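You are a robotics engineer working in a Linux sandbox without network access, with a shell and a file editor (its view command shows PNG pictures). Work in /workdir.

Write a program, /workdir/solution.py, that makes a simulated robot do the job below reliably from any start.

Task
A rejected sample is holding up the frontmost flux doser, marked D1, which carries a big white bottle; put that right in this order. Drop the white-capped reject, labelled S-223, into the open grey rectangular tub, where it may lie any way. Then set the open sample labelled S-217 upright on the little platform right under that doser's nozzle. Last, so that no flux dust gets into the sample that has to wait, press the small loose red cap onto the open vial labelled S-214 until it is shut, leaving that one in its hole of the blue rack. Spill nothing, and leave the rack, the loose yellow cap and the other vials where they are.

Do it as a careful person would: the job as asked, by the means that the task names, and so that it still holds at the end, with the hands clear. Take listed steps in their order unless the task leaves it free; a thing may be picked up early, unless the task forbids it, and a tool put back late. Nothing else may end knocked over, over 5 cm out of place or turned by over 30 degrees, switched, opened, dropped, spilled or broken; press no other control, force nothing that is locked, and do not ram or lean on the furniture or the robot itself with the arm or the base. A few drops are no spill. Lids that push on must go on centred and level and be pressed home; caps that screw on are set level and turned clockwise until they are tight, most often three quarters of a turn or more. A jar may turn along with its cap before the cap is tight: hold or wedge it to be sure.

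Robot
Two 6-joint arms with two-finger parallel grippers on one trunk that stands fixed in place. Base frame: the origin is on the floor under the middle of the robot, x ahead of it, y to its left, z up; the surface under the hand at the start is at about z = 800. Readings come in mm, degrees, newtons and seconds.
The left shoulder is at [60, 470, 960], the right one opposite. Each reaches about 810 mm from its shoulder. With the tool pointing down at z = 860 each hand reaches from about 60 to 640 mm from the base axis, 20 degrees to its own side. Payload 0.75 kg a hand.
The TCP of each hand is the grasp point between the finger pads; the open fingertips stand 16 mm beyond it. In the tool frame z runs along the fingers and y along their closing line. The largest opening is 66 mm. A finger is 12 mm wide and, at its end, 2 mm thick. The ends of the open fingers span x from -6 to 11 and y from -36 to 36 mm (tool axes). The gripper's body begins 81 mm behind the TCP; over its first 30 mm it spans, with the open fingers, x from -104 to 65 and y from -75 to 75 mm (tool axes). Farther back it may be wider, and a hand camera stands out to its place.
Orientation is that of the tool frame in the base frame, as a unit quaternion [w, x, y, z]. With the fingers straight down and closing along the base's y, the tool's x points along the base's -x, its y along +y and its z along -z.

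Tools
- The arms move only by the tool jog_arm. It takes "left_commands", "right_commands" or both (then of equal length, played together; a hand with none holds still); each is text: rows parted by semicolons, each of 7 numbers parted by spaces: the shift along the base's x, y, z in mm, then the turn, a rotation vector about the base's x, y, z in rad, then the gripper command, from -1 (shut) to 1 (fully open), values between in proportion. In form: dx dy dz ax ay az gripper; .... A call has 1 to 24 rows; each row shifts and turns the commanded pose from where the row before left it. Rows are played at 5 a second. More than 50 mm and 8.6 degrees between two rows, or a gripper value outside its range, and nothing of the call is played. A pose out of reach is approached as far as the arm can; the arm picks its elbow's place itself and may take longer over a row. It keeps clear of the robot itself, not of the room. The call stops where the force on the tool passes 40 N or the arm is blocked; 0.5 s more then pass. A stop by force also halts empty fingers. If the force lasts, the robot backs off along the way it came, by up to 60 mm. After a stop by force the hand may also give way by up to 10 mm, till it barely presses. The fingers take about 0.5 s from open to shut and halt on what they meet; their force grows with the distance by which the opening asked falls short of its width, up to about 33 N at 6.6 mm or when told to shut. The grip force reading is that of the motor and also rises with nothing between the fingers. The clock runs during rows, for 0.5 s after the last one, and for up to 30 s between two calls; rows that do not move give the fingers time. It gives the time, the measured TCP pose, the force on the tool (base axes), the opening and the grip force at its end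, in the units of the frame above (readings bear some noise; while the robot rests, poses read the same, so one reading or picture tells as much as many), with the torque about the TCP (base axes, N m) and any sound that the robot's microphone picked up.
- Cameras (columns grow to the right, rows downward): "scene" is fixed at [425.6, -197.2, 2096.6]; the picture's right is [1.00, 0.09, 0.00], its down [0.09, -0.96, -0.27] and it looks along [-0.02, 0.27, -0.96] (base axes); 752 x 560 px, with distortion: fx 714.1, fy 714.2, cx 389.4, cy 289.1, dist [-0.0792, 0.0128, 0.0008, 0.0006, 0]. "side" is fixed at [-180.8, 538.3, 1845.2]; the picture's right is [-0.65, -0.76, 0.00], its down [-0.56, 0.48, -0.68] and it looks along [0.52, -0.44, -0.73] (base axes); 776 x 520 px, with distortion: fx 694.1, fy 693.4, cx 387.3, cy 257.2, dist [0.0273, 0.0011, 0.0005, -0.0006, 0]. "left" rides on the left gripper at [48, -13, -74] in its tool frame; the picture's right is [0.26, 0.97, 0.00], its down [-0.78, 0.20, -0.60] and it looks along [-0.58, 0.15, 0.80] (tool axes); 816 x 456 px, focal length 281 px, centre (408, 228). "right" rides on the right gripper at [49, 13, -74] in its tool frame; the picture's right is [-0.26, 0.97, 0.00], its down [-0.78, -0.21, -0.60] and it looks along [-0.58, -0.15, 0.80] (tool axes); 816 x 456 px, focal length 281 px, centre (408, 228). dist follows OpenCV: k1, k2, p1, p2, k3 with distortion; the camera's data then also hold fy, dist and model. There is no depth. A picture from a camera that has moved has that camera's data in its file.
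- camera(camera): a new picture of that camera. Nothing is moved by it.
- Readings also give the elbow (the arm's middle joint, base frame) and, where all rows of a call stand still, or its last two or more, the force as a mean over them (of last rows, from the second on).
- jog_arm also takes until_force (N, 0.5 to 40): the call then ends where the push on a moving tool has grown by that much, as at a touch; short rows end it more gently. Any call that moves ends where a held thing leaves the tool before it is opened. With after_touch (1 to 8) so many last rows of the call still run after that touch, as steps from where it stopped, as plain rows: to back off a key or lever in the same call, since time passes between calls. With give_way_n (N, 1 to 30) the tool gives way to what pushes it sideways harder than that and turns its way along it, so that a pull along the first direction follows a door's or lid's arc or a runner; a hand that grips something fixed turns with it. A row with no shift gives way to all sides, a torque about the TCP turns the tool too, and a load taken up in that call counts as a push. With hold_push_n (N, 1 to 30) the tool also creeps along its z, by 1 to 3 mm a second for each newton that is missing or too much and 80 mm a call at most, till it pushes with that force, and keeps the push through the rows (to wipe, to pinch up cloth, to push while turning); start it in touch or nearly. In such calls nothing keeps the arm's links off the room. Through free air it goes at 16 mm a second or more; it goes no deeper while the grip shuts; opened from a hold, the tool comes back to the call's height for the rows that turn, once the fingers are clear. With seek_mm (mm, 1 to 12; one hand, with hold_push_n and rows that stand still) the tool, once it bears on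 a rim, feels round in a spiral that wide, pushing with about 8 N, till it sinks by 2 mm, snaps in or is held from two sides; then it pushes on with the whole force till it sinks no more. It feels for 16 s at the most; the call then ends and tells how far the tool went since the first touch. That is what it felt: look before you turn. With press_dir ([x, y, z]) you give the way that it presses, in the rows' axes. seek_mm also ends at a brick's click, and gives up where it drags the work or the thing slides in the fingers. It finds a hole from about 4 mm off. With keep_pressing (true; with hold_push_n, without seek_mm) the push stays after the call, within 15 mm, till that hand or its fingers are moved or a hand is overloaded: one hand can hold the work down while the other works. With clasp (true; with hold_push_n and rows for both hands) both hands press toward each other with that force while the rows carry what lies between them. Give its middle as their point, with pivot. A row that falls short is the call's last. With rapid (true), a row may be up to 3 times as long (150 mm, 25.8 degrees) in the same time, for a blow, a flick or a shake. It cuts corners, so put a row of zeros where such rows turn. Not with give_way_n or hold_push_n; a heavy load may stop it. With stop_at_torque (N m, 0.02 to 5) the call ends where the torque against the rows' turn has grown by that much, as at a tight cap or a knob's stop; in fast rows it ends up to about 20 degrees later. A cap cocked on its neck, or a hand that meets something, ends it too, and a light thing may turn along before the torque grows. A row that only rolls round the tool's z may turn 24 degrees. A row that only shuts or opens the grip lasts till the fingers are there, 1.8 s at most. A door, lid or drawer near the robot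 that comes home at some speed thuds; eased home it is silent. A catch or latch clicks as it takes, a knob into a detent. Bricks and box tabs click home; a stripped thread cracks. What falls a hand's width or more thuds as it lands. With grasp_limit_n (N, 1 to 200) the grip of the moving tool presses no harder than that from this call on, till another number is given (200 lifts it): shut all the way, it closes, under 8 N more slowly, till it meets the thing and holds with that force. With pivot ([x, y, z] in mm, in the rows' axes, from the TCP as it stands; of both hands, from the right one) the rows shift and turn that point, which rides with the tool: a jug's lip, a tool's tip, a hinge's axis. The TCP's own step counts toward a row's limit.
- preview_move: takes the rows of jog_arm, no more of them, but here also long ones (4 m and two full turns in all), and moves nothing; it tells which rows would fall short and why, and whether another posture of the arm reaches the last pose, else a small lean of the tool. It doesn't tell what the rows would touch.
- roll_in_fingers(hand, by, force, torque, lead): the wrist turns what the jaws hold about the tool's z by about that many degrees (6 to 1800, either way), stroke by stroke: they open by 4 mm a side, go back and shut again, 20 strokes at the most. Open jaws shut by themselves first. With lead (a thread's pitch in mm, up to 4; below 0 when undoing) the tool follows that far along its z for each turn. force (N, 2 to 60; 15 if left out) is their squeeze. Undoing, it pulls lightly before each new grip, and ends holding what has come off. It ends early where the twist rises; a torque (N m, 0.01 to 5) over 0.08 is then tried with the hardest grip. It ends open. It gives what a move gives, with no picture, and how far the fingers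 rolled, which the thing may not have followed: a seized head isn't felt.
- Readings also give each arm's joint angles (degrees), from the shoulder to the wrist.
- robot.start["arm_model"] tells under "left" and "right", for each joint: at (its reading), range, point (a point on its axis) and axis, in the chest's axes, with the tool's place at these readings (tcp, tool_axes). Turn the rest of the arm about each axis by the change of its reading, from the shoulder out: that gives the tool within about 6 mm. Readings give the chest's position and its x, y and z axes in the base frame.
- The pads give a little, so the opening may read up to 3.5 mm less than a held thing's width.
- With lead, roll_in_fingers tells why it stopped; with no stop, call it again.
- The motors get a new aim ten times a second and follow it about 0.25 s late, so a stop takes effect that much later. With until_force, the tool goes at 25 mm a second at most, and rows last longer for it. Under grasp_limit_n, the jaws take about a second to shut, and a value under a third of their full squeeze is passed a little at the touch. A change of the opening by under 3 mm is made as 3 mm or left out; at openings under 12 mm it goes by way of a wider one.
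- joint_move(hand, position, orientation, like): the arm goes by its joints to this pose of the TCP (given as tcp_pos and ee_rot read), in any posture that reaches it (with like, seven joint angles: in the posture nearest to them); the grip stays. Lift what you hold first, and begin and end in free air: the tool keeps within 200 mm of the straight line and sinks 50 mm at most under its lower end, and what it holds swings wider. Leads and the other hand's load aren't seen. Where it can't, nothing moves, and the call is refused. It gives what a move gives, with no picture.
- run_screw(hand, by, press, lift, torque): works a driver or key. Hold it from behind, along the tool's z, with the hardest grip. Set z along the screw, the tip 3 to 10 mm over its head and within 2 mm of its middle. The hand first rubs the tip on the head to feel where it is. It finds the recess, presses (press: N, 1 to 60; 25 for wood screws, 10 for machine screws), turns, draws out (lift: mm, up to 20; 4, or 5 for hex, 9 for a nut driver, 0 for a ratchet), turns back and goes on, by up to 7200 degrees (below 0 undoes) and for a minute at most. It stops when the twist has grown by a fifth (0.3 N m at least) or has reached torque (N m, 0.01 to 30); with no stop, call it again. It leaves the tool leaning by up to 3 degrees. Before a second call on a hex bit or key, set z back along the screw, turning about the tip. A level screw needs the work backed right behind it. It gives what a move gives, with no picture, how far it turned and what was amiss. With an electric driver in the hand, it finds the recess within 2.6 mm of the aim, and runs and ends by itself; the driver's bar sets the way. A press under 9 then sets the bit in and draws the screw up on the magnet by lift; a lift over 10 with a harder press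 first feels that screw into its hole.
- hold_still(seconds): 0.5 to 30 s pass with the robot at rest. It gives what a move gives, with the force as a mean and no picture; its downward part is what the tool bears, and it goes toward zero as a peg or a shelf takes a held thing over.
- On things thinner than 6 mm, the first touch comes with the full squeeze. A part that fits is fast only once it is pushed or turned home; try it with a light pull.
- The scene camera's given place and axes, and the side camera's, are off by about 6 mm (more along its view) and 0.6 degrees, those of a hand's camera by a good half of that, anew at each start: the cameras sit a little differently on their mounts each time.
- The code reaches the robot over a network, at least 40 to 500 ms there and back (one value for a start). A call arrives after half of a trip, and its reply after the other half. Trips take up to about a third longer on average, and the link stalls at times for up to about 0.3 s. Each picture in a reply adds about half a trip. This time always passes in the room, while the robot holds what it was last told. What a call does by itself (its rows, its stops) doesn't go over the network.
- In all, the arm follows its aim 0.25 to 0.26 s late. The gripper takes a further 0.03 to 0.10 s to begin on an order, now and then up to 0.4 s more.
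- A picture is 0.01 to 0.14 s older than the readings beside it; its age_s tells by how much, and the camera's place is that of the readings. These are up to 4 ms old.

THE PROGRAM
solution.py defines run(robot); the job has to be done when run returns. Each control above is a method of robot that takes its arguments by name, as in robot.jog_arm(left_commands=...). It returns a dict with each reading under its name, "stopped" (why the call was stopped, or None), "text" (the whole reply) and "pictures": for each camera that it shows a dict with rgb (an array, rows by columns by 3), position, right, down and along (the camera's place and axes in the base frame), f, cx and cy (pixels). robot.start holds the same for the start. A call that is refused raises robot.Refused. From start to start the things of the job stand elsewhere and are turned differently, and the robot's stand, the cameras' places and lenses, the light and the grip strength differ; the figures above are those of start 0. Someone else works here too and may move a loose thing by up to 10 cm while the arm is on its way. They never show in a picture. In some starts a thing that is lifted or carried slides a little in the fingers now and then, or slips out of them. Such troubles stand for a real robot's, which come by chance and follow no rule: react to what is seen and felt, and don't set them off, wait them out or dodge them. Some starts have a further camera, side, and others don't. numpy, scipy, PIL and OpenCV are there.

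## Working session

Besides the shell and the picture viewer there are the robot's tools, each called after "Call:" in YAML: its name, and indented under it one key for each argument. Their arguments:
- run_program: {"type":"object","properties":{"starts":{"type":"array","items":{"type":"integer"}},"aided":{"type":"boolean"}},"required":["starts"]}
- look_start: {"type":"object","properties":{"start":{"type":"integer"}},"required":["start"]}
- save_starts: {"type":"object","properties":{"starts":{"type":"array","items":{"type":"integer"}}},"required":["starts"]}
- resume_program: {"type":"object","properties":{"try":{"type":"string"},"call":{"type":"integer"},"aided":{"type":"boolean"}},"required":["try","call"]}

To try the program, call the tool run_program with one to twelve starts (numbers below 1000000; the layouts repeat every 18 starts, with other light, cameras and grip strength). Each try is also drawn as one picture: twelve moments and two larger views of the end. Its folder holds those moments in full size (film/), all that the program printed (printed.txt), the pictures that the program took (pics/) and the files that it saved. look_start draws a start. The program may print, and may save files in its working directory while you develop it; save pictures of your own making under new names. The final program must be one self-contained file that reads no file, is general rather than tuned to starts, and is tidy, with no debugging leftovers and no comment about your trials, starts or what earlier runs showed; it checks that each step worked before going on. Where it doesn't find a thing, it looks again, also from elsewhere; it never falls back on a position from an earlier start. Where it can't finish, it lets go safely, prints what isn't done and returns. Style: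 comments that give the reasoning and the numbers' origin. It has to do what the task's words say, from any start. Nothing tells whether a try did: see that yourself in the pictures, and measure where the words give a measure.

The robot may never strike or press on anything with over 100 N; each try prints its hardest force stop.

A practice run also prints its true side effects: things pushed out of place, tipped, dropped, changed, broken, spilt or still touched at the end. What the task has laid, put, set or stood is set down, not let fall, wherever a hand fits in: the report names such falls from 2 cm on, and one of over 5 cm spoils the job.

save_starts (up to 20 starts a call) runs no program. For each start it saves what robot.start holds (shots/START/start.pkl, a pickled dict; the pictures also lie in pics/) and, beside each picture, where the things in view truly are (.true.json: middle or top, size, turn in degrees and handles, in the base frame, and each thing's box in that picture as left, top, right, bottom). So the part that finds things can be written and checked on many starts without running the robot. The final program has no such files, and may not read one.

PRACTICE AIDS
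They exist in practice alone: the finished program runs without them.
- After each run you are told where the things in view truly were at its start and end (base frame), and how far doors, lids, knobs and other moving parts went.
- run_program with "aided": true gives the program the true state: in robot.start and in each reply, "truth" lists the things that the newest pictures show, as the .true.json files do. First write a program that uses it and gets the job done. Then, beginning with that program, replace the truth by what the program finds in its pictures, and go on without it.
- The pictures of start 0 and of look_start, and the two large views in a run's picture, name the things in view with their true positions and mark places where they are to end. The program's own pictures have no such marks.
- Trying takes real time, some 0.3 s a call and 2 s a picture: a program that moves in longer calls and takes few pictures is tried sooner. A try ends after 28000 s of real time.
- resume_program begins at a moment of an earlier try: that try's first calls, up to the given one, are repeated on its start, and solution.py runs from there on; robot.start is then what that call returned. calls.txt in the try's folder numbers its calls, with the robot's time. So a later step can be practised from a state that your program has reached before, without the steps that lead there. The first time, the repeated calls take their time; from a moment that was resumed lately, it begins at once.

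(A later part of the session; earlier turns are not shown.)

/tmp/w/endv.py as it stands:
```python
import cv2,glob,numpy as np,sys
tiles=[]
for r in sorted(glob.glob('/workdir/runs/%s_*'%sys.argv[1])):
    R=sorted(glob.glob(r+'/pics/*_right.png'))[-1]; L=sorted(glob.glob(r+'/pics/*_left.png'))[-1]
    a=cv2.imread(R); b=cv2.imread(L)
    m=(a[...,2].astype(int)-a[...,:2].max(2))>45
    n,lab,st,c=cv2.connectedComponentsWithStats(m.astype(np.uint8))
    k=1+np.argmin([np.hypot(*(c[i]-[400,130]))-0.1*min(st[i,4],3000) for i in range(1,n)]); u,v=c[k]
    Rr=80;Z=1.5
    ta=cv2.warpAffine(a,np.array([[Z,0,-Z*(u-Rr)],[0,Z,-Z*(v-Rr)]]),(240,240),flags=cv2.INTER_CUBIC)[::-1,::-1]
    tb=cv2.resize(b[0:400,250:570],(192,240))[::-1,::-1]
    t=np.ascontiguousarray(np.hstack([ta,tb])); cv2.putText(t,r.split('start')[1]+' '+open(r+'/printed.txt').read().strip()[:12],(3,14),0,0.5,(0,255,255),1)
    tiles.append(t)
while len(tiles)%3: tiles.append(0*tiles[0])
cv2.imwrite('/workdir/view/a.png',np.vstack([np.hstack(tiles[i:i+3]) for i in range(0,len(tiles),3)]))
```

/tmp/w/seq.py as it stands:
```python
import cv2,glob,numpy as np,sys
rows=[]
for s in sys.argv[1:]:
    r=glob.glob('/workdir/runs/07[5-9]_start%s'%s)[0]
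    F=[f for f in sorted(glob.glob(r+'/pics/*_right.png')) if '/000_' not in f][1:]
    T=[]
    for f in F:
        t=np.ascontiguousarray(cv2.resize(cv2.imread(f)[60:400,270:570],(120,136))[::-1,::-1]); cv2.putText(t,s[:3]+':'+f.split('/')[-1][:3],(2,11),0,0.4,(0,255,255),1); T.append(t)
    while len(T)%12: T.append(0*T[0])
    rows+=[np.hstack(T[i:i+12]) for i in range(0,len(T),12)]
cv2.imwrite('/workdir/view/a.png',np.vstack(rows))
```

View /workdir/view/a.png

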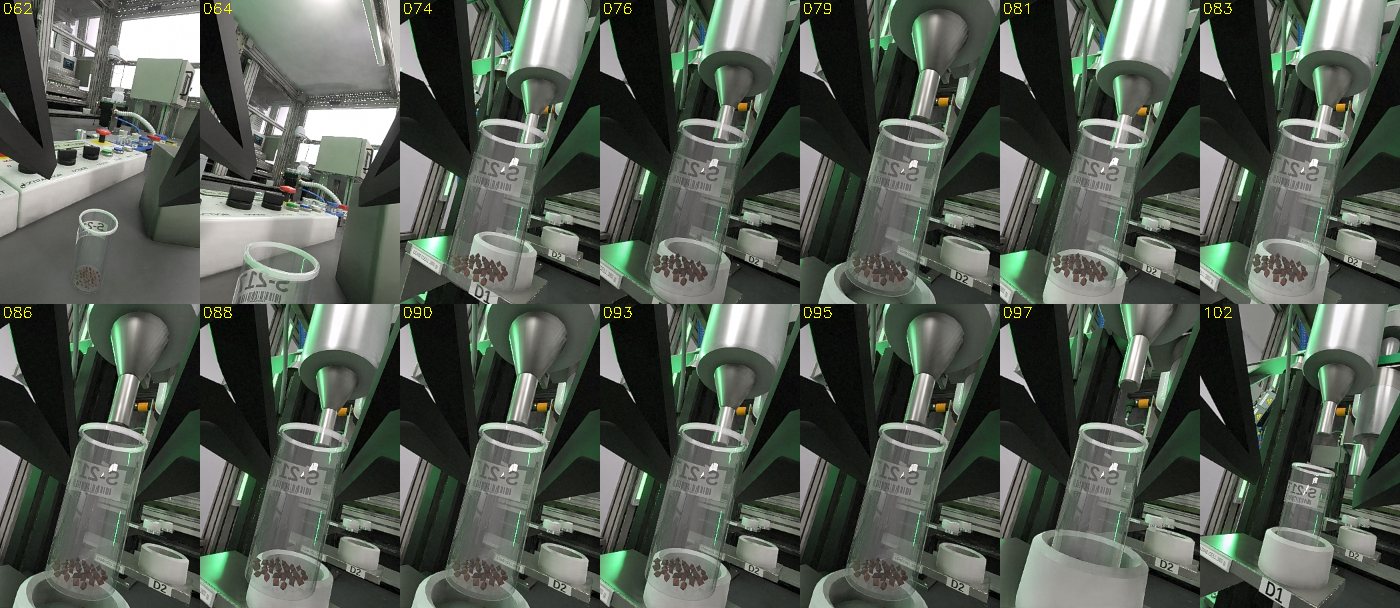

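Call:
run_program:
  starts: [800001,801002,802003,803004,804005,805006,806007,807008,808009]

```text
start 800001: the program ran to its end; ended at 209 s after 104 calls; force stops 0; side effects: none; picture: runs/077_start800001/film.png
truly, at the start (base frame, mm): rejected sample vial middle [706.0, 320.0, 1026.0], turned -90.0 degrees; reject tub middle [381.0, 31.0, 856.0], turned 42.0 degrees; sample vial middle [294.0, 177.0, 831.0], turned -43.0 degrees; first doser stand top [706.0, 320.0, 995.0], turned -90.0 degrees; sample vial middle [423.0, -172.0, 835.0], turned -90.0 degrees; front clamp shoe middle [471.0, 453.0, 1273.0], slid to -0.0 (shut 0.0, open 4.0); jar lid middle [437.0, -475.0, 859.0], turned -90.0 degrees; front mixer clamp middle [471.0, 434.0, 1268.0], turned to 0.0 degrees (shut 0.0, open 155.0); front mixer cup middle [481.0, 433.0, 1206.0], turned to 0.0 degrees (shut 0.0, open 360.0); jar lid middle [437.0, -390.0, 859.0], turned -90.0 degrees; limestone jar middle [437.0, -475.0, 831.0], turned -90.0 degrees; iron ore jar middle [437.0, -390.0, 831.0], turned -90.0 degrees; vial cap middle [423.0, -256.0, 865.0], turned -90.0 degrees; vial cap middle [350.0, -300.0, 804.0], turned -90.0 degrees; dosed sample vial middle [423.0, -256.0, 835.0], turned -90.0 degrees; sample spoon middle [472.0, -565.0, 807.0], turned 0.0 degrees
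truly, at the end (base frame, mm): rejected sample vial middle [380.0, 27.0, 820.0], turned 165.0 degrees; reject tub middle [381.0, 31.0, 856.0], turned 42.0 degrees; sample vial middle [706.0, 318.0, 1026.0], turned 83.0 degrees; first doser stand top [706.0, 320.0, 995.0], turned -90.0 degrees; sample vial middle [425.0, -171.0, 835.0], turned -89.0 degrees; front mixer cup middle [481.0, 433.0, 1206.0], turned to 0.0 degrees (shut 0.0, open 360.0); front clamp shoe middle [471.0, 453.0, 1273.0], slid to -0.0 (shut 0.0, open 4.0); front mixer clamp middle [471.0, 434.0, 1268.0], turned to 0.0 degrees (shut 0.0, open 155.0); jar lid middle [437.0, -475.0, 859.0], turned -90.0 degrees; jar lid middle [437.0, -390.0, 859.0], turned -90.0 degrees; limestone jar middle [437.0, -475.0, 831.0], turned -90.0 degrees; iron ore jar middle [437.0, -390.0, 831.0], turned -90.0 degrees; vial cap middle [350.0, -300.0, 804.0], turned -90.0 degrees; sponge middle [452.0, -650.0, 816.0]; vial cap middle [423.0, -256.0, 865.0], turned -90.0 degrees; sample spoon middle [472.0, -565.0, 807.0], turned 0.0 degrees
truly, parts that move: front clamp shoe slides from 0 (shut) to 4 (open) mm: -0 at the start, -0 to -0 on the way, -0 at the end; front mixer clamp turns from 0 (shut) to 155 (open) degrees: 0 at the start, 0 to 0 on the way, 0 at the end; front mixer cup turns from 0 (shut) to 360 (open) degrees: 0 at the start, 0 to 0 on the way, 0 at the end; main switch turns from 0 (shut) to 90 (open) degrees: 90 at the start, 90 to 90 on the way, 90 at the end; reset switch turns from 0 (shut) to 60 (open) degrees: 60 at the start, 60 to 60 on the way, 60 at the end; extraction switch turns from 0 (shut) to 60 (open) degrees: 60 at the start, 60 to 60 on the way, 60 at the end; doser dial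 turns from 0 (shut) to 135 (open) degrees: 0 at the start, 0 to 0 on the way, 0 at the end; grams dial turns from 0 (shut) to 100 (open) degrees: 0 at the start, 0 to 0 on the way, 0 at the end
Done.

start 801002: the program ran to its end; ended at 215 s after 106 calls; force stops 0; side effects: none; picture: runs/077_start801002/film.png
truly, at the start (base frame, mm): rejected sample vial middle [756.0, 470.0, 1026.0], turned -90.0 degrees; reject tub middle [424.0, 351.0, 856.0], turned 29.0 degrees; sample vial middle [428.0, 266.0, 831.0], turned -106.0 degrees; first doser stand top [756.0, 470.0, 995.0], turned -90.0 degrees; sample vial middle [470.0, -22.0, 835.0], turned -90.0 degrees; front mixer clamp middle [521.0, 584.0, 1268.0], turned to 0.0 degrees (shut 0.0, open 155.0); jar lid middle [484.0, -325.0, 859.0], turned -90.0 degrees; front mixer cup middle [531.0, 583.0, 1206.0], turned to 0.0 degrees (shut 0.0, open 360.0); sponge middle [499.0, -500.0, 816.0]; limestone jar middle [484.0, -325.0, 831.0], turned -90.0 degrees; jar lid middle [484.0, -240.0, 859.0], turned -90.0 degrees; sample spoon middle [519.0, -415.0, 807.0], turned 0.0 degrees; iron ore jar middle [484.0, -240.0, 831.0], turned -90.0 degrees
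truly, at the end (base frame, mm): rejected sample vial middle [426.0, 352.0, 835.0], turned -90.0 degrees; reject tub middle [424.0, 351.0, 856.0], turned 29.0 degrees; sample vial middle [757.0, 470.0, 1026.0], turned -178.0 degrees; first doser stand top [756.0, 470.0, 995.0], turned -90.0 degrees; sample vial middle [471.0, -21.0, 835.0], turned -83.0 degrees; front mixer cup middle [531.0, 583.0, 1206.0], turned to 0.0 degrees (shut 0.0, open 360.0); front mixer clamp middle [521.0, 584.0, 1268.0], turned to 0.0 degrees (shut 0.0, open 155.0); vial cap middle [426.0, 352.0, 865.0], turned -90.0 degrees; sponge middle [499.0, -500.0, 816.0]; jar lid middle [484.0, -325.0, 859.0], turned -90.0 degrees
truly, parts that move: front mixer clamp turns from 0 (shut) to 155 (open) degrees: 0 at the start, 0 to 0 on the way, 0 at the end; front mixer cup turns from 0 (shut) to 360 (open) degrees: 0 at the start, 0 to 0 on the way, 0 at the end; reset switch turns from 0 (shut) to 60 (open) degrees: 60 at the start, 60 to 60 on the way, 60 at the end; main switch turns from 0 (shut) to 90 (open) degrees: 90 at the start, 90 to 90 on the way, 90 at the end; extraction switch turns from 0 (shut) to 60 (open) degrees: 60 at the start, 60 to 60 on the way, 60 at the end; doser dial turns from 0 (shut) to 135 (open) degrees: 0 at the start, 0 to 0 on the way, 0 at the end; grams dial turns from 0 (shut) to 100 (open) degrees: 0 at the start, 0 to 0 on the way, 0 at the end; dose button slides from 0 (shut) to 4 (open) mm: -0 at the start, -0 to -0 on the way, -0 at the end
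Done.

start 802003: the program ran to its end; ended at 196 s after 105 calls; force stops 0; side effects: none; picture: runs/077_start802003/film.png
truly, at the start (base frame, mm): rejected sample vial middle [706.0, 220.0, 1026.0], turned -90.0 degrees; reject tub middle [356.0, -14.0, 856.0], turned -173.0 degrees; sample vial middle [419.0, 105.0, 831.0], turned -120.0 degrees; first doser stand top [706.0, 220.0, 995.0], turned -90.0 degrees; sample vial middle [557.0, -272.0, 835.0], turned -90.0 degrees; front mixer cup middle [482.0, 333.0, 1206.0], turned to 0.0 degrees (shut 0.0, open 360.0); front mixer clamp middle [471.0, 334.0, 1268.0], turned to 0.0 degrees (shut 0.0, open 155.0); vial cap middle [350.0, -170.0, 804.0], turned -90.0 degrees; rear mixer button middle [529.0, -174.0, 856.0], slid to -0.0 (shut 0.0, open 4.0); front mixer button middle [529.0, -126.0, 856.0], slid to -0.0 (shut 0.0, open 4.0); dose button middle [529.0, -78.0, 856.0], slid to -0.0 (shut 0.0, open 4.0)
truly, at the end (base frame, mm): rejected sample vial middle [352.0, -17.0, 837.0], turned 164.0 degrees; reject tub middle [356.0, -14.0, 856.0], turned -173.0 degrees; sample vial middle [704.0, 220.0, 1026.0], turned -83.0 degrees; first doser stand top [706.0, 220.0, 995.0], turned -90.0 degrees; sample vial middle [557.0, -271.0, 835.0], turned -91.0 degrees; front mixer cup middle [482.0, 333.0, 1206.0], turned to 0.0 degrees (shut 0.0, open 360.0); front mixer clamp middle [471.0, 334.0, 1268.0], turned to 0.0 degrees (shut 0.0, open 155.0); vial cap middle [350.0, -400.0, 804.0], turned -90.0 degrees; jar lid middle [571.0, -490.0, 859.0], turned -90.0 degrees; jar lid middle [571.0, -575.0, 859.0], turned -90.0 degrees
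truly, parts that move: front mixer cup turns from 0 (shut) to 360 (open) degrees: 0 at the start, 0 to 0 on the way, 0 at the end; front mixer clamp turns from 0 (shut) to 155 (open) degrees: 0 at the start, 0 to 0 on the way, 0 at the end; rear mixer button slides from 0 (shut) to 4 (open) mm: -0 at the start, -0 to -0 on the way, -0 at the end; front mixer button slides from 0 (shut) to 4 (open) mm: -0 at the start, -0 to -0 on the way, -0 at the end; dose button slides from 0 (shut) to 4 (open) mm: -0 at the start, -0 to -0 on the way, -0 at the end; reset switch turns from 0 (shut) to 60 (open) degrees: 60 at the start, 60 to 60 on the way, 60 at the end; extraction switch turns from 0 (shut) to 60 (open) degrees: 60 at the start, 60 to 60 on the way, 60 at the end; main switch turns from 0 (shut) to 90 (open) degrees: 90 at the start, 90 to 90 on the way, 90 at the end
Done.

start 803004: the program ran to its end; ended at 225 s after 106 calls; force stops 0; side effects: none; picture: runs/077_start803004/film.png
truly, at the start (base frame, mm): rejected sample vial middle [706.0, 320.0, 1026.0], turned -90.0 degrees; reject tub middle [413.0, 68.0, 856.0], turned 31.0 degrees; sample vial middle [323.0, 181.0, 831.0], turned 127.0 degrees; first doser stand top [706.0, 320.0, 995.0], turned -90.0 degrees; sample vial middle [430.0, -172.0, 835.0], turned -90.0 degrees; front mixer cup middle [481.0, 433.0, 1206.0], turned to 0.0 degrees (shut 0.0, open 360.0); front mixer clamp middle [471.0, 434.0, 1268.0], turned to 0.0 degrees (shut 0.0, open 155.0); front clamp shoe middle [471.0, 453.0, 1273.0], slid to -0.0 (shut 0.0, open 4.0); jar lid middle [444.0, -475.0, 859.0], turned -90.0 degrees; jar lid middle [444.0, -390.0, 859.0], turned -90.0 degrees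; limestone jar middle [444.0, -475.0, 831.0], turned -90.0 degrees; iron ore jar middle [444.0, -390.0, 831.0], turned -90.0 degrees; vial cap middle [430.0, -256.0, 865.0], turned -90.0 degrees; vial cap middle [350.0, -300.0, 804.0], turned -90.0 degrees; dosed sample vial middle [430.0, -256.0, 835.0], turned -90.0 degrees; sample spoon middle [479.0, -565.0, 807.0], turned 0.0 degrees
truly, at the end (base frame, mm): rejected sample vial middle [415.0, 66.0, 835.0], turned 166.0 degrees; reject tub middle [413.0, 68.0, 856.0], turned 31.0 degrees; sample vial middle [706.0, 319.0, 1026.0], turned 129.0 degrees; first doser stand top [706.0, 320.0, 995.0], turned -90.0 degrees; sample vial middle [431.0, -172.0, 835.0], turned -90.0 degrees; front mixer cup middle [481.0, 433.0, 1206.0], turned to 0.0 degrees (shut 0.0, open 360.0); front clamp shoe middle [471.0, 453.0, 1273.0], slid to -0.0 (shut 0.0, open 4.0); front mixer clamp middle [471.0, 434.0, 1268.0], turned to 0.0 degrees (shut 0.0, open 155.0); jar lid middle [444.0, -475.0, 859.0], turned -90.0 degrees; jar lid middle [444.0, -390.0, 859.0], turned -90.0 degrees; limestone jar middle [444.0, -475.0, 831.0], turned -90.0 degrees; iron ore jar middle [444.0, -390.0, 831.0], turned -90.0 degrees; vial cap middle [350.0, -300.0, 804.0], turned -90.0 degrees; sponge middle [459.0, -650.0, 816.0]; vial cap middle [430.0, -256.0, 865.0], turned -90.0 degrees; sample spoon middle [479.0, -565.0, 807.0], turned 0.0 degrees
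truly, parts that move: front mixer cup turns from 0 (shut) to 360 (open) degrees: 0 at the start, 0 to 0 on the way, 0 at the end; front mixer clamp turns from 0 (shut) to 155 (open) degrees: 0 at the start, 0 to 0 on the way, 0 at the end; front clamp shoe slides from 0 (shut) to 4 (open) mm: -0 at the start, -0 to -0 on the way, -0 at the end; reset switch turns from 0 (shut) to 60 (open) degrees: 60 at the start, 60 to 60 on the way, 60 at the end; main switch turns from 0 (shut) to 90 (open) degrees: 90 at the start, 90 to 90 on the way, 90 at the end; extraction switch turns from 0 (shut) to 60 (open) degrees: 60 at the start, 60 to 60 on the way, 60 at the end; doser dial turns from 0 (shut) to 135 (open) degrees: 0 at the start, 0 to 0 on the way, 0 at the end; grams dial turns from 0 (shut) to 100 (open) degrees: 0 at the start, 0 to 0 on the way, 0 at the end
Done.

start 804005: the program ran to its end; ended at 230 s after 107 calls; force stops 0; side effects: none; picture: runs/077_start804005/film.png
truly, at the start (base frame, mm): rejected sample vial middle [706.0, 220.0, 1026.0], turned -90.0 degrees; reject tub middle [297.0, -37.0, 856.0], turned 2.0 degrees; sample vial middle [360.0, 84.0, 831.0], turned 149.0 degrees; first doser stand top [706.0, 220.0, 995.0], turned -90.0 degrees; sample vial middle [471.0, -272.0, 835.0], turned -90.0 degrees; front mixer cup middle [481.0, 333.0, 1206.0], turned to 0.0 degrees (shut 0.0, open 360.0); front clamp shoe middle [471.0, 353.0, 1273.0], slid to -0.0 (shut 0.0, open 4.0); front mixer clamp middle [471.0, 334.0, 1268.0], turned to 0.0 degrees (shut 0.0, open 155.0); vial cap middle [350.0, -170.0, 804.0], turned -90.0 degrees; vial cap middle [471.0, -356.0, 865.0], turned -90.0 degrees; rear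 mixer button middle [529.0, -174.0, 856.0], slid to -0.0 (shut 0.0, open 4.0); front mixer button middle [529.0, -126.0, 856.0], slid to -0.0 (shut 0.0, open 4.0); blank vial middle [513.0, -272.0, 835.0], turned -90.0 degrees; dosed sample vial middle [471.0, -356.0, 835.0], turned -90.0 degrees
truly, at the end (base frame, mm): rejected sample vial middle [296.0, -41.0, 835.0], turned 160.0 degrees; reject tub middle [297.0, -37.0, 856.0], turned 2.0 degrees; sample vial middle [705.0, 220.0, 1026.0], turned -104.0 degrees; first doser stand top [706.0, 220.0, 995.0], turned -90.0 degrees; sample vial middle [473.0, -271.0, 835.0], turned -88.0 degrees; front mixer cup middle [481.0, 333.0, 1206.0], turned to 0.0 degrees (shut 0.0, open 360.0); front clamp shoe middle [471.0, 353.0, 1273.0], slid to -0.0 (shut 0.0, open 4.0); front mixer clamp middle [471.0, 334.0, 1268.0], turned to 0.0 degrees (shut 0.0, open 155.0); vial cap middle [350.0, -400.0, 804.0], turned -90.0 degrees; jar lid middle [485.0, -490.0, 859.0], turned -90.0 degrees; jar lid middle [485.0, -575.0, 859.0], turned -90.0 degrees; vial cap middle [471.0, -356.0, 865.0], turned -90.0 degrees; iron ore jar middle [485.0, -490.0, 831.0], turned -90.0 degrees; limestone jar middle [485.0, -575.0, 831.0], turned -90.0 degrees; dosed sample vial middle [471.0, -356.0, 835.0], turned -90.0 degrees; vial cap middle [473.0, -271.0, 865.0], turned -136.0 degrees
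truly, parts that move: front mixer cup turns from 0 (shut) to 360 (open) degrees: 0 at the start, 0 to 0 on the way, 0 at the end; front clamp shoe slides from 0 (shut) to 4 (open) mm: -0 at the start, -0 to -0 on the way, -0 at the end; front mixer clamp turns from 0 (shut) to 155 (open) degrees: 0 at the start, 0 to 0 on the way, 0 at the end; rear mixer button slides from 0 (shut) to 4 (open) mm: -0 at the start, -0 to -0 on the way, -0 at the end; front mixer button slides from 0 (shut) to 4 (open) mm: -0 at the start, -0 to -0 on the way, -0 at the end; reset switch turns from 0 (shut) to 60 (open) degrees: 60 at the start, 60 to 60 on the way, 60 at the end; main switch turns from 0 (shut) to 90 (open) degrees: 90 at the start, 90 to 90 on the way, 90 at the end; extraction switch turns from 0 (shut) to 60 (open) degrees: 60 at the start, 60 to 60 on the way, 60 at the end
Done.

start 805006: the program ran to its end; ended at 207 s after 104 calls; force stops 0; side effects: none; picture: runs/077_start805006/film.png
truly, at the start (base frame, mm): rejected sample vial middle [756.0, 370.0, 1026.0], turned -90.0 degrees; reject tub middle [406.0, 71.0, 856.0], turned 27.0 degrees; sample vial middle [382.0, 166.0, 831.0], turned 128.0 degrees; first doser stand top [756.0, 370.0, 995.0], turned -90.0 degrees; sample vial middle [480.0, -122.0, 835.0], turned -90.0 degrees; front clamp shoe middle [521.0, 503.0, 1273.0], slid to -0.0 (shut 0.0, open 4.0); front mixer clamp middle [521.0, 484.0, 1268.0], turned to 0.0 degrees (shut 0.0, open 155.0); front mixer cup middle [532.0, 483.0, 1206.0], turned to 0.0 degrees (shut 0.0, open 360.0); jar lid middle [494.0, -425.0, 859.0], turned -90.0 degrees; jar lid middle [494.0, -340.0, 859.0], turned -90.0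 degrees; limestone jar middle [494.0, -425.0, 831.0], turned -90.0 degrees; iron ore jar middle [494.0, -340.0, 831.0], turned -90.0 degrees; sponge middle [509.0, -600.0, 816.0]; vial cap middle [400.0, -250.0, 804.0], turned -90.0 degrees; vial cap middle [480.0, -206.0, 865.0], turned -90.0 degrees; sample spoon middle [529.0, -515.0, 807.0], turned 0.0 degrees
truly, at the end (base frame, mm): rejected sample vial middle [399.0, 73.0, 835.0], turned -141.0 degrees; reject tub middle [406.0, 71.0, 856.0], turned 27.0 degrees; sample vial middle [755.0, 369.0, 1026.0], turned -130.0 degrees; first doser stand top [756.0, 370.0, 995.0], turned -90.0 degrees; sample vial middle [480.0, -121.0, 835.0], turned -90.0 degrees; front mixer cup middle [532.0, 483.0, 1206.0], turned to 0.0 degrees (shut 0.0, open 360.0); front mixer clamp middle [521.0, 484.0, 1268.0], turned to 0.0 degrees (shut 0.0, open 155.0); front clamp shoe middle [521.0, 503.0, 1273.0], slid to -0.0 (shut 0.0, open 4.0); jar lid middle [494.0, -425.0, 859.0], turned -90.0 degrees; limestone jar middle [494.0, -425.0, 831.0], turned -90.0 degrees; jar lid middle [494.0, -340.0, 859.0], turned -90.0 degrees; sponge middle [509.0, -600.0, 816.0]; iron ore jar middle [494.0, -340.0, 831.0], turned -90.0 degrees
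truly, parts that move: front clamp shoe slides from 0 (shut) to 4 (open) mm: -0 at the start, -0 to -0 on the way, -0 at the end; front mixer clamp turns from 0 (shut) to 155 (open) degrees: 0 at the start, 0 to 0 on the way, 0 at the end; front mixer cup turns from 0 (shut) to 360 (open) degrees: 0 at the start, 0 to 0 on the way, 0 at the end; reset switch turns from 0 (shut) to 60 (open) degrees: 60 at the start, 60 to 60 on the way, 60 at the end; main switch turns from 0 (shut) to 90 (open) degrees: 90 at the start, 90 to 90 on the way, 90 at the end; extraction switch turns from 0 (shut) to 60 (open) degrees: 60 at the start, 60 to 60 on the way, 60 at the end; doser dial turns from 0 (shut) to 135 (open) degrees: 0 at the start, 0 to 0 on the way, 0 at the end; grams dial turns from 0 (shut) to 100 (open) degrees: 0 at the start, 0 to 0 on the way, 0 at the end
Done.

start 806007: the program ran to its end; ended at 277 s after 151 calls; force stops 0; side effects: none; picture: runs/077_start806007/film.png
truly, at the start (base frame, mm): rejected sample vial middle [706.0, 220.0, 1026.0], turned -90.0 degrees; reject tub middle [350.0, -71.0, 856.0], turned -57.0 degrees; sample vial middle [401.0, 72.0, 831.0], turned -36.0 degrees; first doser stand top [706.0, 220.0, 995.0], turned -90.0 degrees; sample vial middle [546.0, -272.0, 835.0], turned -90.0 degrees; front mixer cup middle [481.0, 333.0, 1206.0], turned to 0.0 degrees (shut 0.0, open 360.0); front clamp shoe middle [471.0, 353.0, 1273.0], slid to -0.0 (shut 0.0, open 4.0); front mixer clamp middle [471.0, 334.0, 1268.0], turned to 0.0 degrees (shut 0.0, open 155.0); vial cap middle [350.0, -400.0, 804.0], turned -90.0 degrees; jar lid middle [560.0, -490.0, 859.0], turned -90.0 degrees;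 vial cap middle [546.0, -356.0, 865.0], turned -90.0 degrees; jar lid middle [560.0, -575.0, 859.0], turned -90.0 degrees; iron ore jar middle [560.0, -490.0, 831.0], turned -90.0 degrees; dosed sample vial middle [546.0, -356.0, 835.0], turned -90.0 degrees; limestone jar middle [560.0, -575.0, 831.0], turned -90.0 degrees; small vial rack middle [567.0, -335.0, 821.0], turned -90.0 degrees
truly, at the end (base frame, mm): rejected sample vial middle [351.0, -70.0, 835.0], turned 164.0 degrees; reject tub middle [350.0, -71.0, 856.0], turned -57.0 degrees; sample vial middle [704.0, 221.0, 1026.0], turned 2.0 degrees; first doser stand top [706.0, 220.0, 995.0], turned -90.0 degrees; sample vial middle [548.0, -272.0, 835.0], turned -91.0 degrees; front mixer cup middle [481.0, 333.0, 1206.0], turned to 0.0 degrees (shut 0.0, open 360.0); front clamp shoe middle [471.0, 353.0, 1273.0], slid to -0.0 (shut 0.0, open 4.0); front mixer clamp middle [471.0, 334.0, 1268.0], turned to 0.0 degrees (shut 0.0, open 155.0); vial cap middle [350.0, -400.0, 804.0], turned -90.0 degrees; jar lid middle [560.0, -575.0, 859.0], turned -90.0 degrees; jar lid middle [560.0, -490.0, 859.0], turned -90.0 degrees
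truly, parts that move: front mixer cup turns from 0 (shut) to 360 (open) degrees: 0 at the start, 0 to 0 on the way, 0 at the end; front clamp shoe slides from 0 (shut) to 4 (open) mm: -0 at the start, -0 to -0 on the way, -0 at the end; front mixer clamp turns from 0 (shut) to 155 (open) degrees: 0 at the start, 0 to 0 on the way, 0 at the end; reset switch turns from 0 (shut) to 60 (open) degrees: 60 at the start, 60 to 60 on the way, 60 at the end; extraction switch turns from 0 (shut) to 60 (open) degrees: 60 at the start, 60 to 60 on the way, 60 at the end; main switch turns from 0 (shut) to 90 (open) degrees: 90 at the start, 90 to 90 on the way, 90 at the end; doser dial turns from 0 (shut) to 135 (open) degrees: 0 at the start, 0 to 0 on the way, 0 at the end; grams dial turns from 0 (shut) to 100 (open) degrees: 0 at the start, 0 to 0 on the way, 0 at the end
Done.

start 807008: the program ran to its end; ended at 209 s after 106 calls; force stops 0; side effects: none; picture: runs/077_start807008/film.png
truly, at the start (base frame, mm): rejected sample vial middle [706.0, 220.0, 1026.0], turned -90.0 degrees; reject tub middle [274.0, -103.0, 856.0], turned -4.0 degrees; sample vial middle [372.0, 17.0, 831.0], turned -88.0 degrees; first doser stand top [706.0, 220.0, 995.0], turned -90.0 degrees; sample vial middle [431.0, -272.0, 835.0], turned -90.0 degrees; front mixer cup middle [481.0, 333.0, 1206.0], turned to 0.0 degrees (shut 0.0, open 360.0); front clamp shoe middle [471.0, 353.0, 1273.0], slid to -0.0 (shut 0.0, open 4.0); front mixer clamp middle [471.0, 334.0, 1268.0], turned to 0.0 degrees (shut 0.0, open 155.0); vial cap middle [431.0, -356.0, 865.0], turned -90.0 degrees; vial cap middle [350.0, -170.0, 804.0], turned -90.0 degrees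; dosed sample vial middle [431.0, -356.0, 835.0], turned -90.0 degrees; blank vial middle [473.0, -272.0, 835.0], turned -90.0 degrees; blank vial middle [473.0, -314.0, 835.0], turned -90.0 degrees; small vial rack middle [452.0, -335.0, 821.0], turned -90.0 degrees; rear mixer button middle [529.0, -174.0, 856.0], slid to -0.0 (shut 0.0, open 4.0); vial cap middle [350.0, -400.0, 804.0], turned -90.0 degrees
truly, at the end (base frame, mm): rejected sample vial middle [275.0, -105.0, 837.0], turned 160.0 degrees; reject tub middle [274.0, -103.0, 856.0], turned -4.0 degrees; sample vial middle [704.0, 219.0, 1026.0], turned -44.0 degrees; first doser stand top [706.0, 220.0, 995.0], turned -90.0 degrees; sample vial middle [432.0, -270.0, 835.0], turned -88.0 degrees; jar lid middle [445.0, -490.0, 859.0], turned -90.0 degrees; front mixer cup middle [481.0, 333.0, 1206.0], turned to 0.0 degrees (shut 0.0, open 360.0); vial cap middle [350.0, -400.0, 804.0], turned -90.0 degrees; front clamp shoe middle [471.0, 353.0, 1273.0], slid to -0.0 (shut 0.0, open 4.0); jar lid middle [445.0, -575.0, 859.0], turned -90.0 degrees; front mixer clamp middle [471.0, 334.0, 1268.0], turned to 0.0 degrees (shut 0.0, open 155.0); vial cap middle [431.0, -356.0, 865.0], turned -90.0 degrees; iron ore jar middle [445.0, -490.0, 831.0], turned -90.0 degrees; limestone jar middle [445.0, -575.0, 831.0], turned -90.0 degrees; dosed sample vial middle [431.0, -356.0, 835.0], turned -90.0 degrees; vial cap middle [432.0, -270.0, 865.0], turned -138.0 degrees
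truly, parts that move: front mixer cup turns from 0 (shut) to 360 (open) degrees: 0 at the start, 0 to 0 on the way, 0 at the end; front clamp shoe slides from 0 (shut) to 4 (open) mm: -0 at the start, -0 to -0 on the way, -0 at the end; front mixer clamp turns from 0 (shut) to 155 (open) degrees: 0 at the start, 0 to 0 on the way, 0 at the end; rear mixer button slides from 0 (shut) to 4 (open) mm: -0 at the start, -0 to -0 on the way, -0 at the end; main switch turns from 0 (shut) to 90 (open) degrees: 90 at the start, 90 to 90 on the way, 90 at the end; reset switch turns from 0 (shut) to 60 (open) degrees: 60 at the start, 60 to 60 on the way, 60 at the end; extraction switch turns from 0 (shut) to 60 (open) degrees: 60 at the start, 60 to 60 on the way, 60 at the end; doser dial turns from 0 (shut) to 135 (open) degrees: 0 at the start, 0 to 0 on the way, 0 at the end
Done.

start 808009: the program ran to its end; ended at 246 s after 121 calls; force stops 0; side effects: none; picture: runs/077_start808009/film.png
truly, at the start (base frame, mm): rejected sample vial middle [706.0, 220.0, 1026.0], turned -90.0 degrees; reject tub middle [308.0, 85.0, 856.0], turned 179.0 degrees; sample vial middle [426.0, 106.0, 831.0], turned 147.0 degrees; first doser stand top [706.0, 220.0, 995.0], turned -90.0 degrees; sample vial middle [463.0, -272.0, 835.0], turned -90.0 degrees; front mixer cup middle [481.0, 333.0, 1206.0], turned to 0.0 degrees (shut 0.0, open 360.0); front clamp shoe middle [471.0, 353.0, 1273.0], slid to -0.0 (shut 0.0, open 4.0); front mixer clamp middle [471.0, 334.0, 1268.0], turned to 0.0 degrees (shut 0.0, open 155.0); jar lid middle [477.0, -490.0, 859.0], turned -90.0 degrees; vial cap middle [463.0, -356.0, 865.0], turned -90.0 degrees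; jar lid middle [477.0, -575.0, 859.0], turned -90.0 degrees; vial cap middle [350.0, -400.0, 804.0], turned -90.0 degrees; iron ore jar middle [477.0, -490.0, 831.0], turned -90.0 degrees; dosed sample vial middle [463.0, -356.0, 835.0], turned -90.0 degrees; limestone jar middle [477.0, -575.0, 831.0], turned -90.0 degrees; small vial rack middle [484.0, -335.0, 821.0], turned -90.0 degrees
truly, at the end (base frame, mm): rejected sample vial middle [306.0, 84.0, 835.0], turned -138.0 degrees; reject tub middle [308.0, 85.0, 856.0], turned 179.0 degrees; sample vial middle [705.0, 218.0, 1026.0], turned -175.0 degrees; first doser stand top [706.0, 220.0, 995.0], turned -90.0 degrees; sample vial middle [465.0, -272.0, 835.0], turned -95.0 degrees; front mixer cup middle [481.0, 333.0, 1206.0], turned to 0.0 degrees (shut 0.0, open 360.0); front clamp shoe middle [471.0, 353.0, 1273.0], slid to -0.0 (shut 0.0, open 4.0); front mixer clamp middle [471.0, 334.0, 1268.0], turned to 0.0 degrees (shut 0.0, open 155.0); vial cap middle [350.0, -400.0, 804.0], turned -90.0 degrees; jar lid middle [477.0, -490.0, 859.0], turned -90.0 degrees; jar lid middle [477.0, -575.0, 859.0], turned -90.0 degrees; vial cap middle [463.0, -356.0, 865.0], turned -90.0 degrees; iron ore jar middle [477.0, -490.0, 831.0], turned -90.0 degrees; limestone jar middle [477.0, -575.0, 831.0], turned -90.0 degrees; dosed sample vial middle [463.0, -356.0, 835.0], turned -90.0 degrees
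truly, parts that move: front mixer cup turns from 0 (shut) to 360 (open) degrees: 0 at the start, 0 to 0 on the way, 0 at the end; front clamp shoe slides from 0 (shut) to 4 (open) mm: -0 at the start, -0 to -0 on the way, -0 at the end; front mixer clamp turns from 0 (shut) to 155 (open) degrees: 0 at the start, 0 to 0 on the way, 0 at the end; main switch turns from 0 (shut) to 90 (open) degrees: 90 at the start, 90 to 90 on the way, 90 at the end; reset switch turns from 0 (shut) to 60 (open) degrees: 60 at the start, 60 to 60 on the way, 60 at the end; extraction switch turns from 0 (shut) to 60 (open) degrees: 60 at the start, 60 to 60 on the way, 60 at the end; doser dial turns from 0 (shut) to 135 (open) degrees: 0 at the start, 0 to 0 on the way, 0 at the end; grams dial turns from 0 (shut) to 100 (open) degrees: 0 at the start, 0 to 0 on the way, 0 at the end
Done.
```

```bash
cd /workdir && python3 /tmp/w/endv.py 077 && cp view/a.png view/b.png; for r in runs/077_*; do echo "${r#*start}: $(ls $r/pics | grep png | grep -v '^000' | sed 's/.*_//; s/.png//' | cut -c1-2 | sed 's/sc/S/; s/si/s/; s/le/L/; s/ri/R/' | tr -d '\n')"; done; python3 /tmp/w/seq.py 806007
```

```text
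800001: SLLLLLSSSLLLLLLLSRRRRRRRRRRR
801002: SLLLLLSSLSSSLLLLLLLSRRRRRRRRRRR
802003: SLLLLLSSSLLLLLLLSRRRRRRRRRRRRR
803004: SLLLLLSSSLLLLLLLSRRRRRRRRRRRR
804005: SLLLLLSSSLLLLLLLLSRRRRRRRRRRR
805006: SLLLLLSSSLLLLLLLSRRRRRRRRRRRR
806007: SLLLLLLSSSLLLLLLLSRRRRRRRRRRRSRRRRRRRRRR
807008: SLLLLLSSSLLLLLLLSRRRRRRRRRRRR
808009: SLLLLLSSSLLLSLLLLLLLSRRRRRRRRRRR
```

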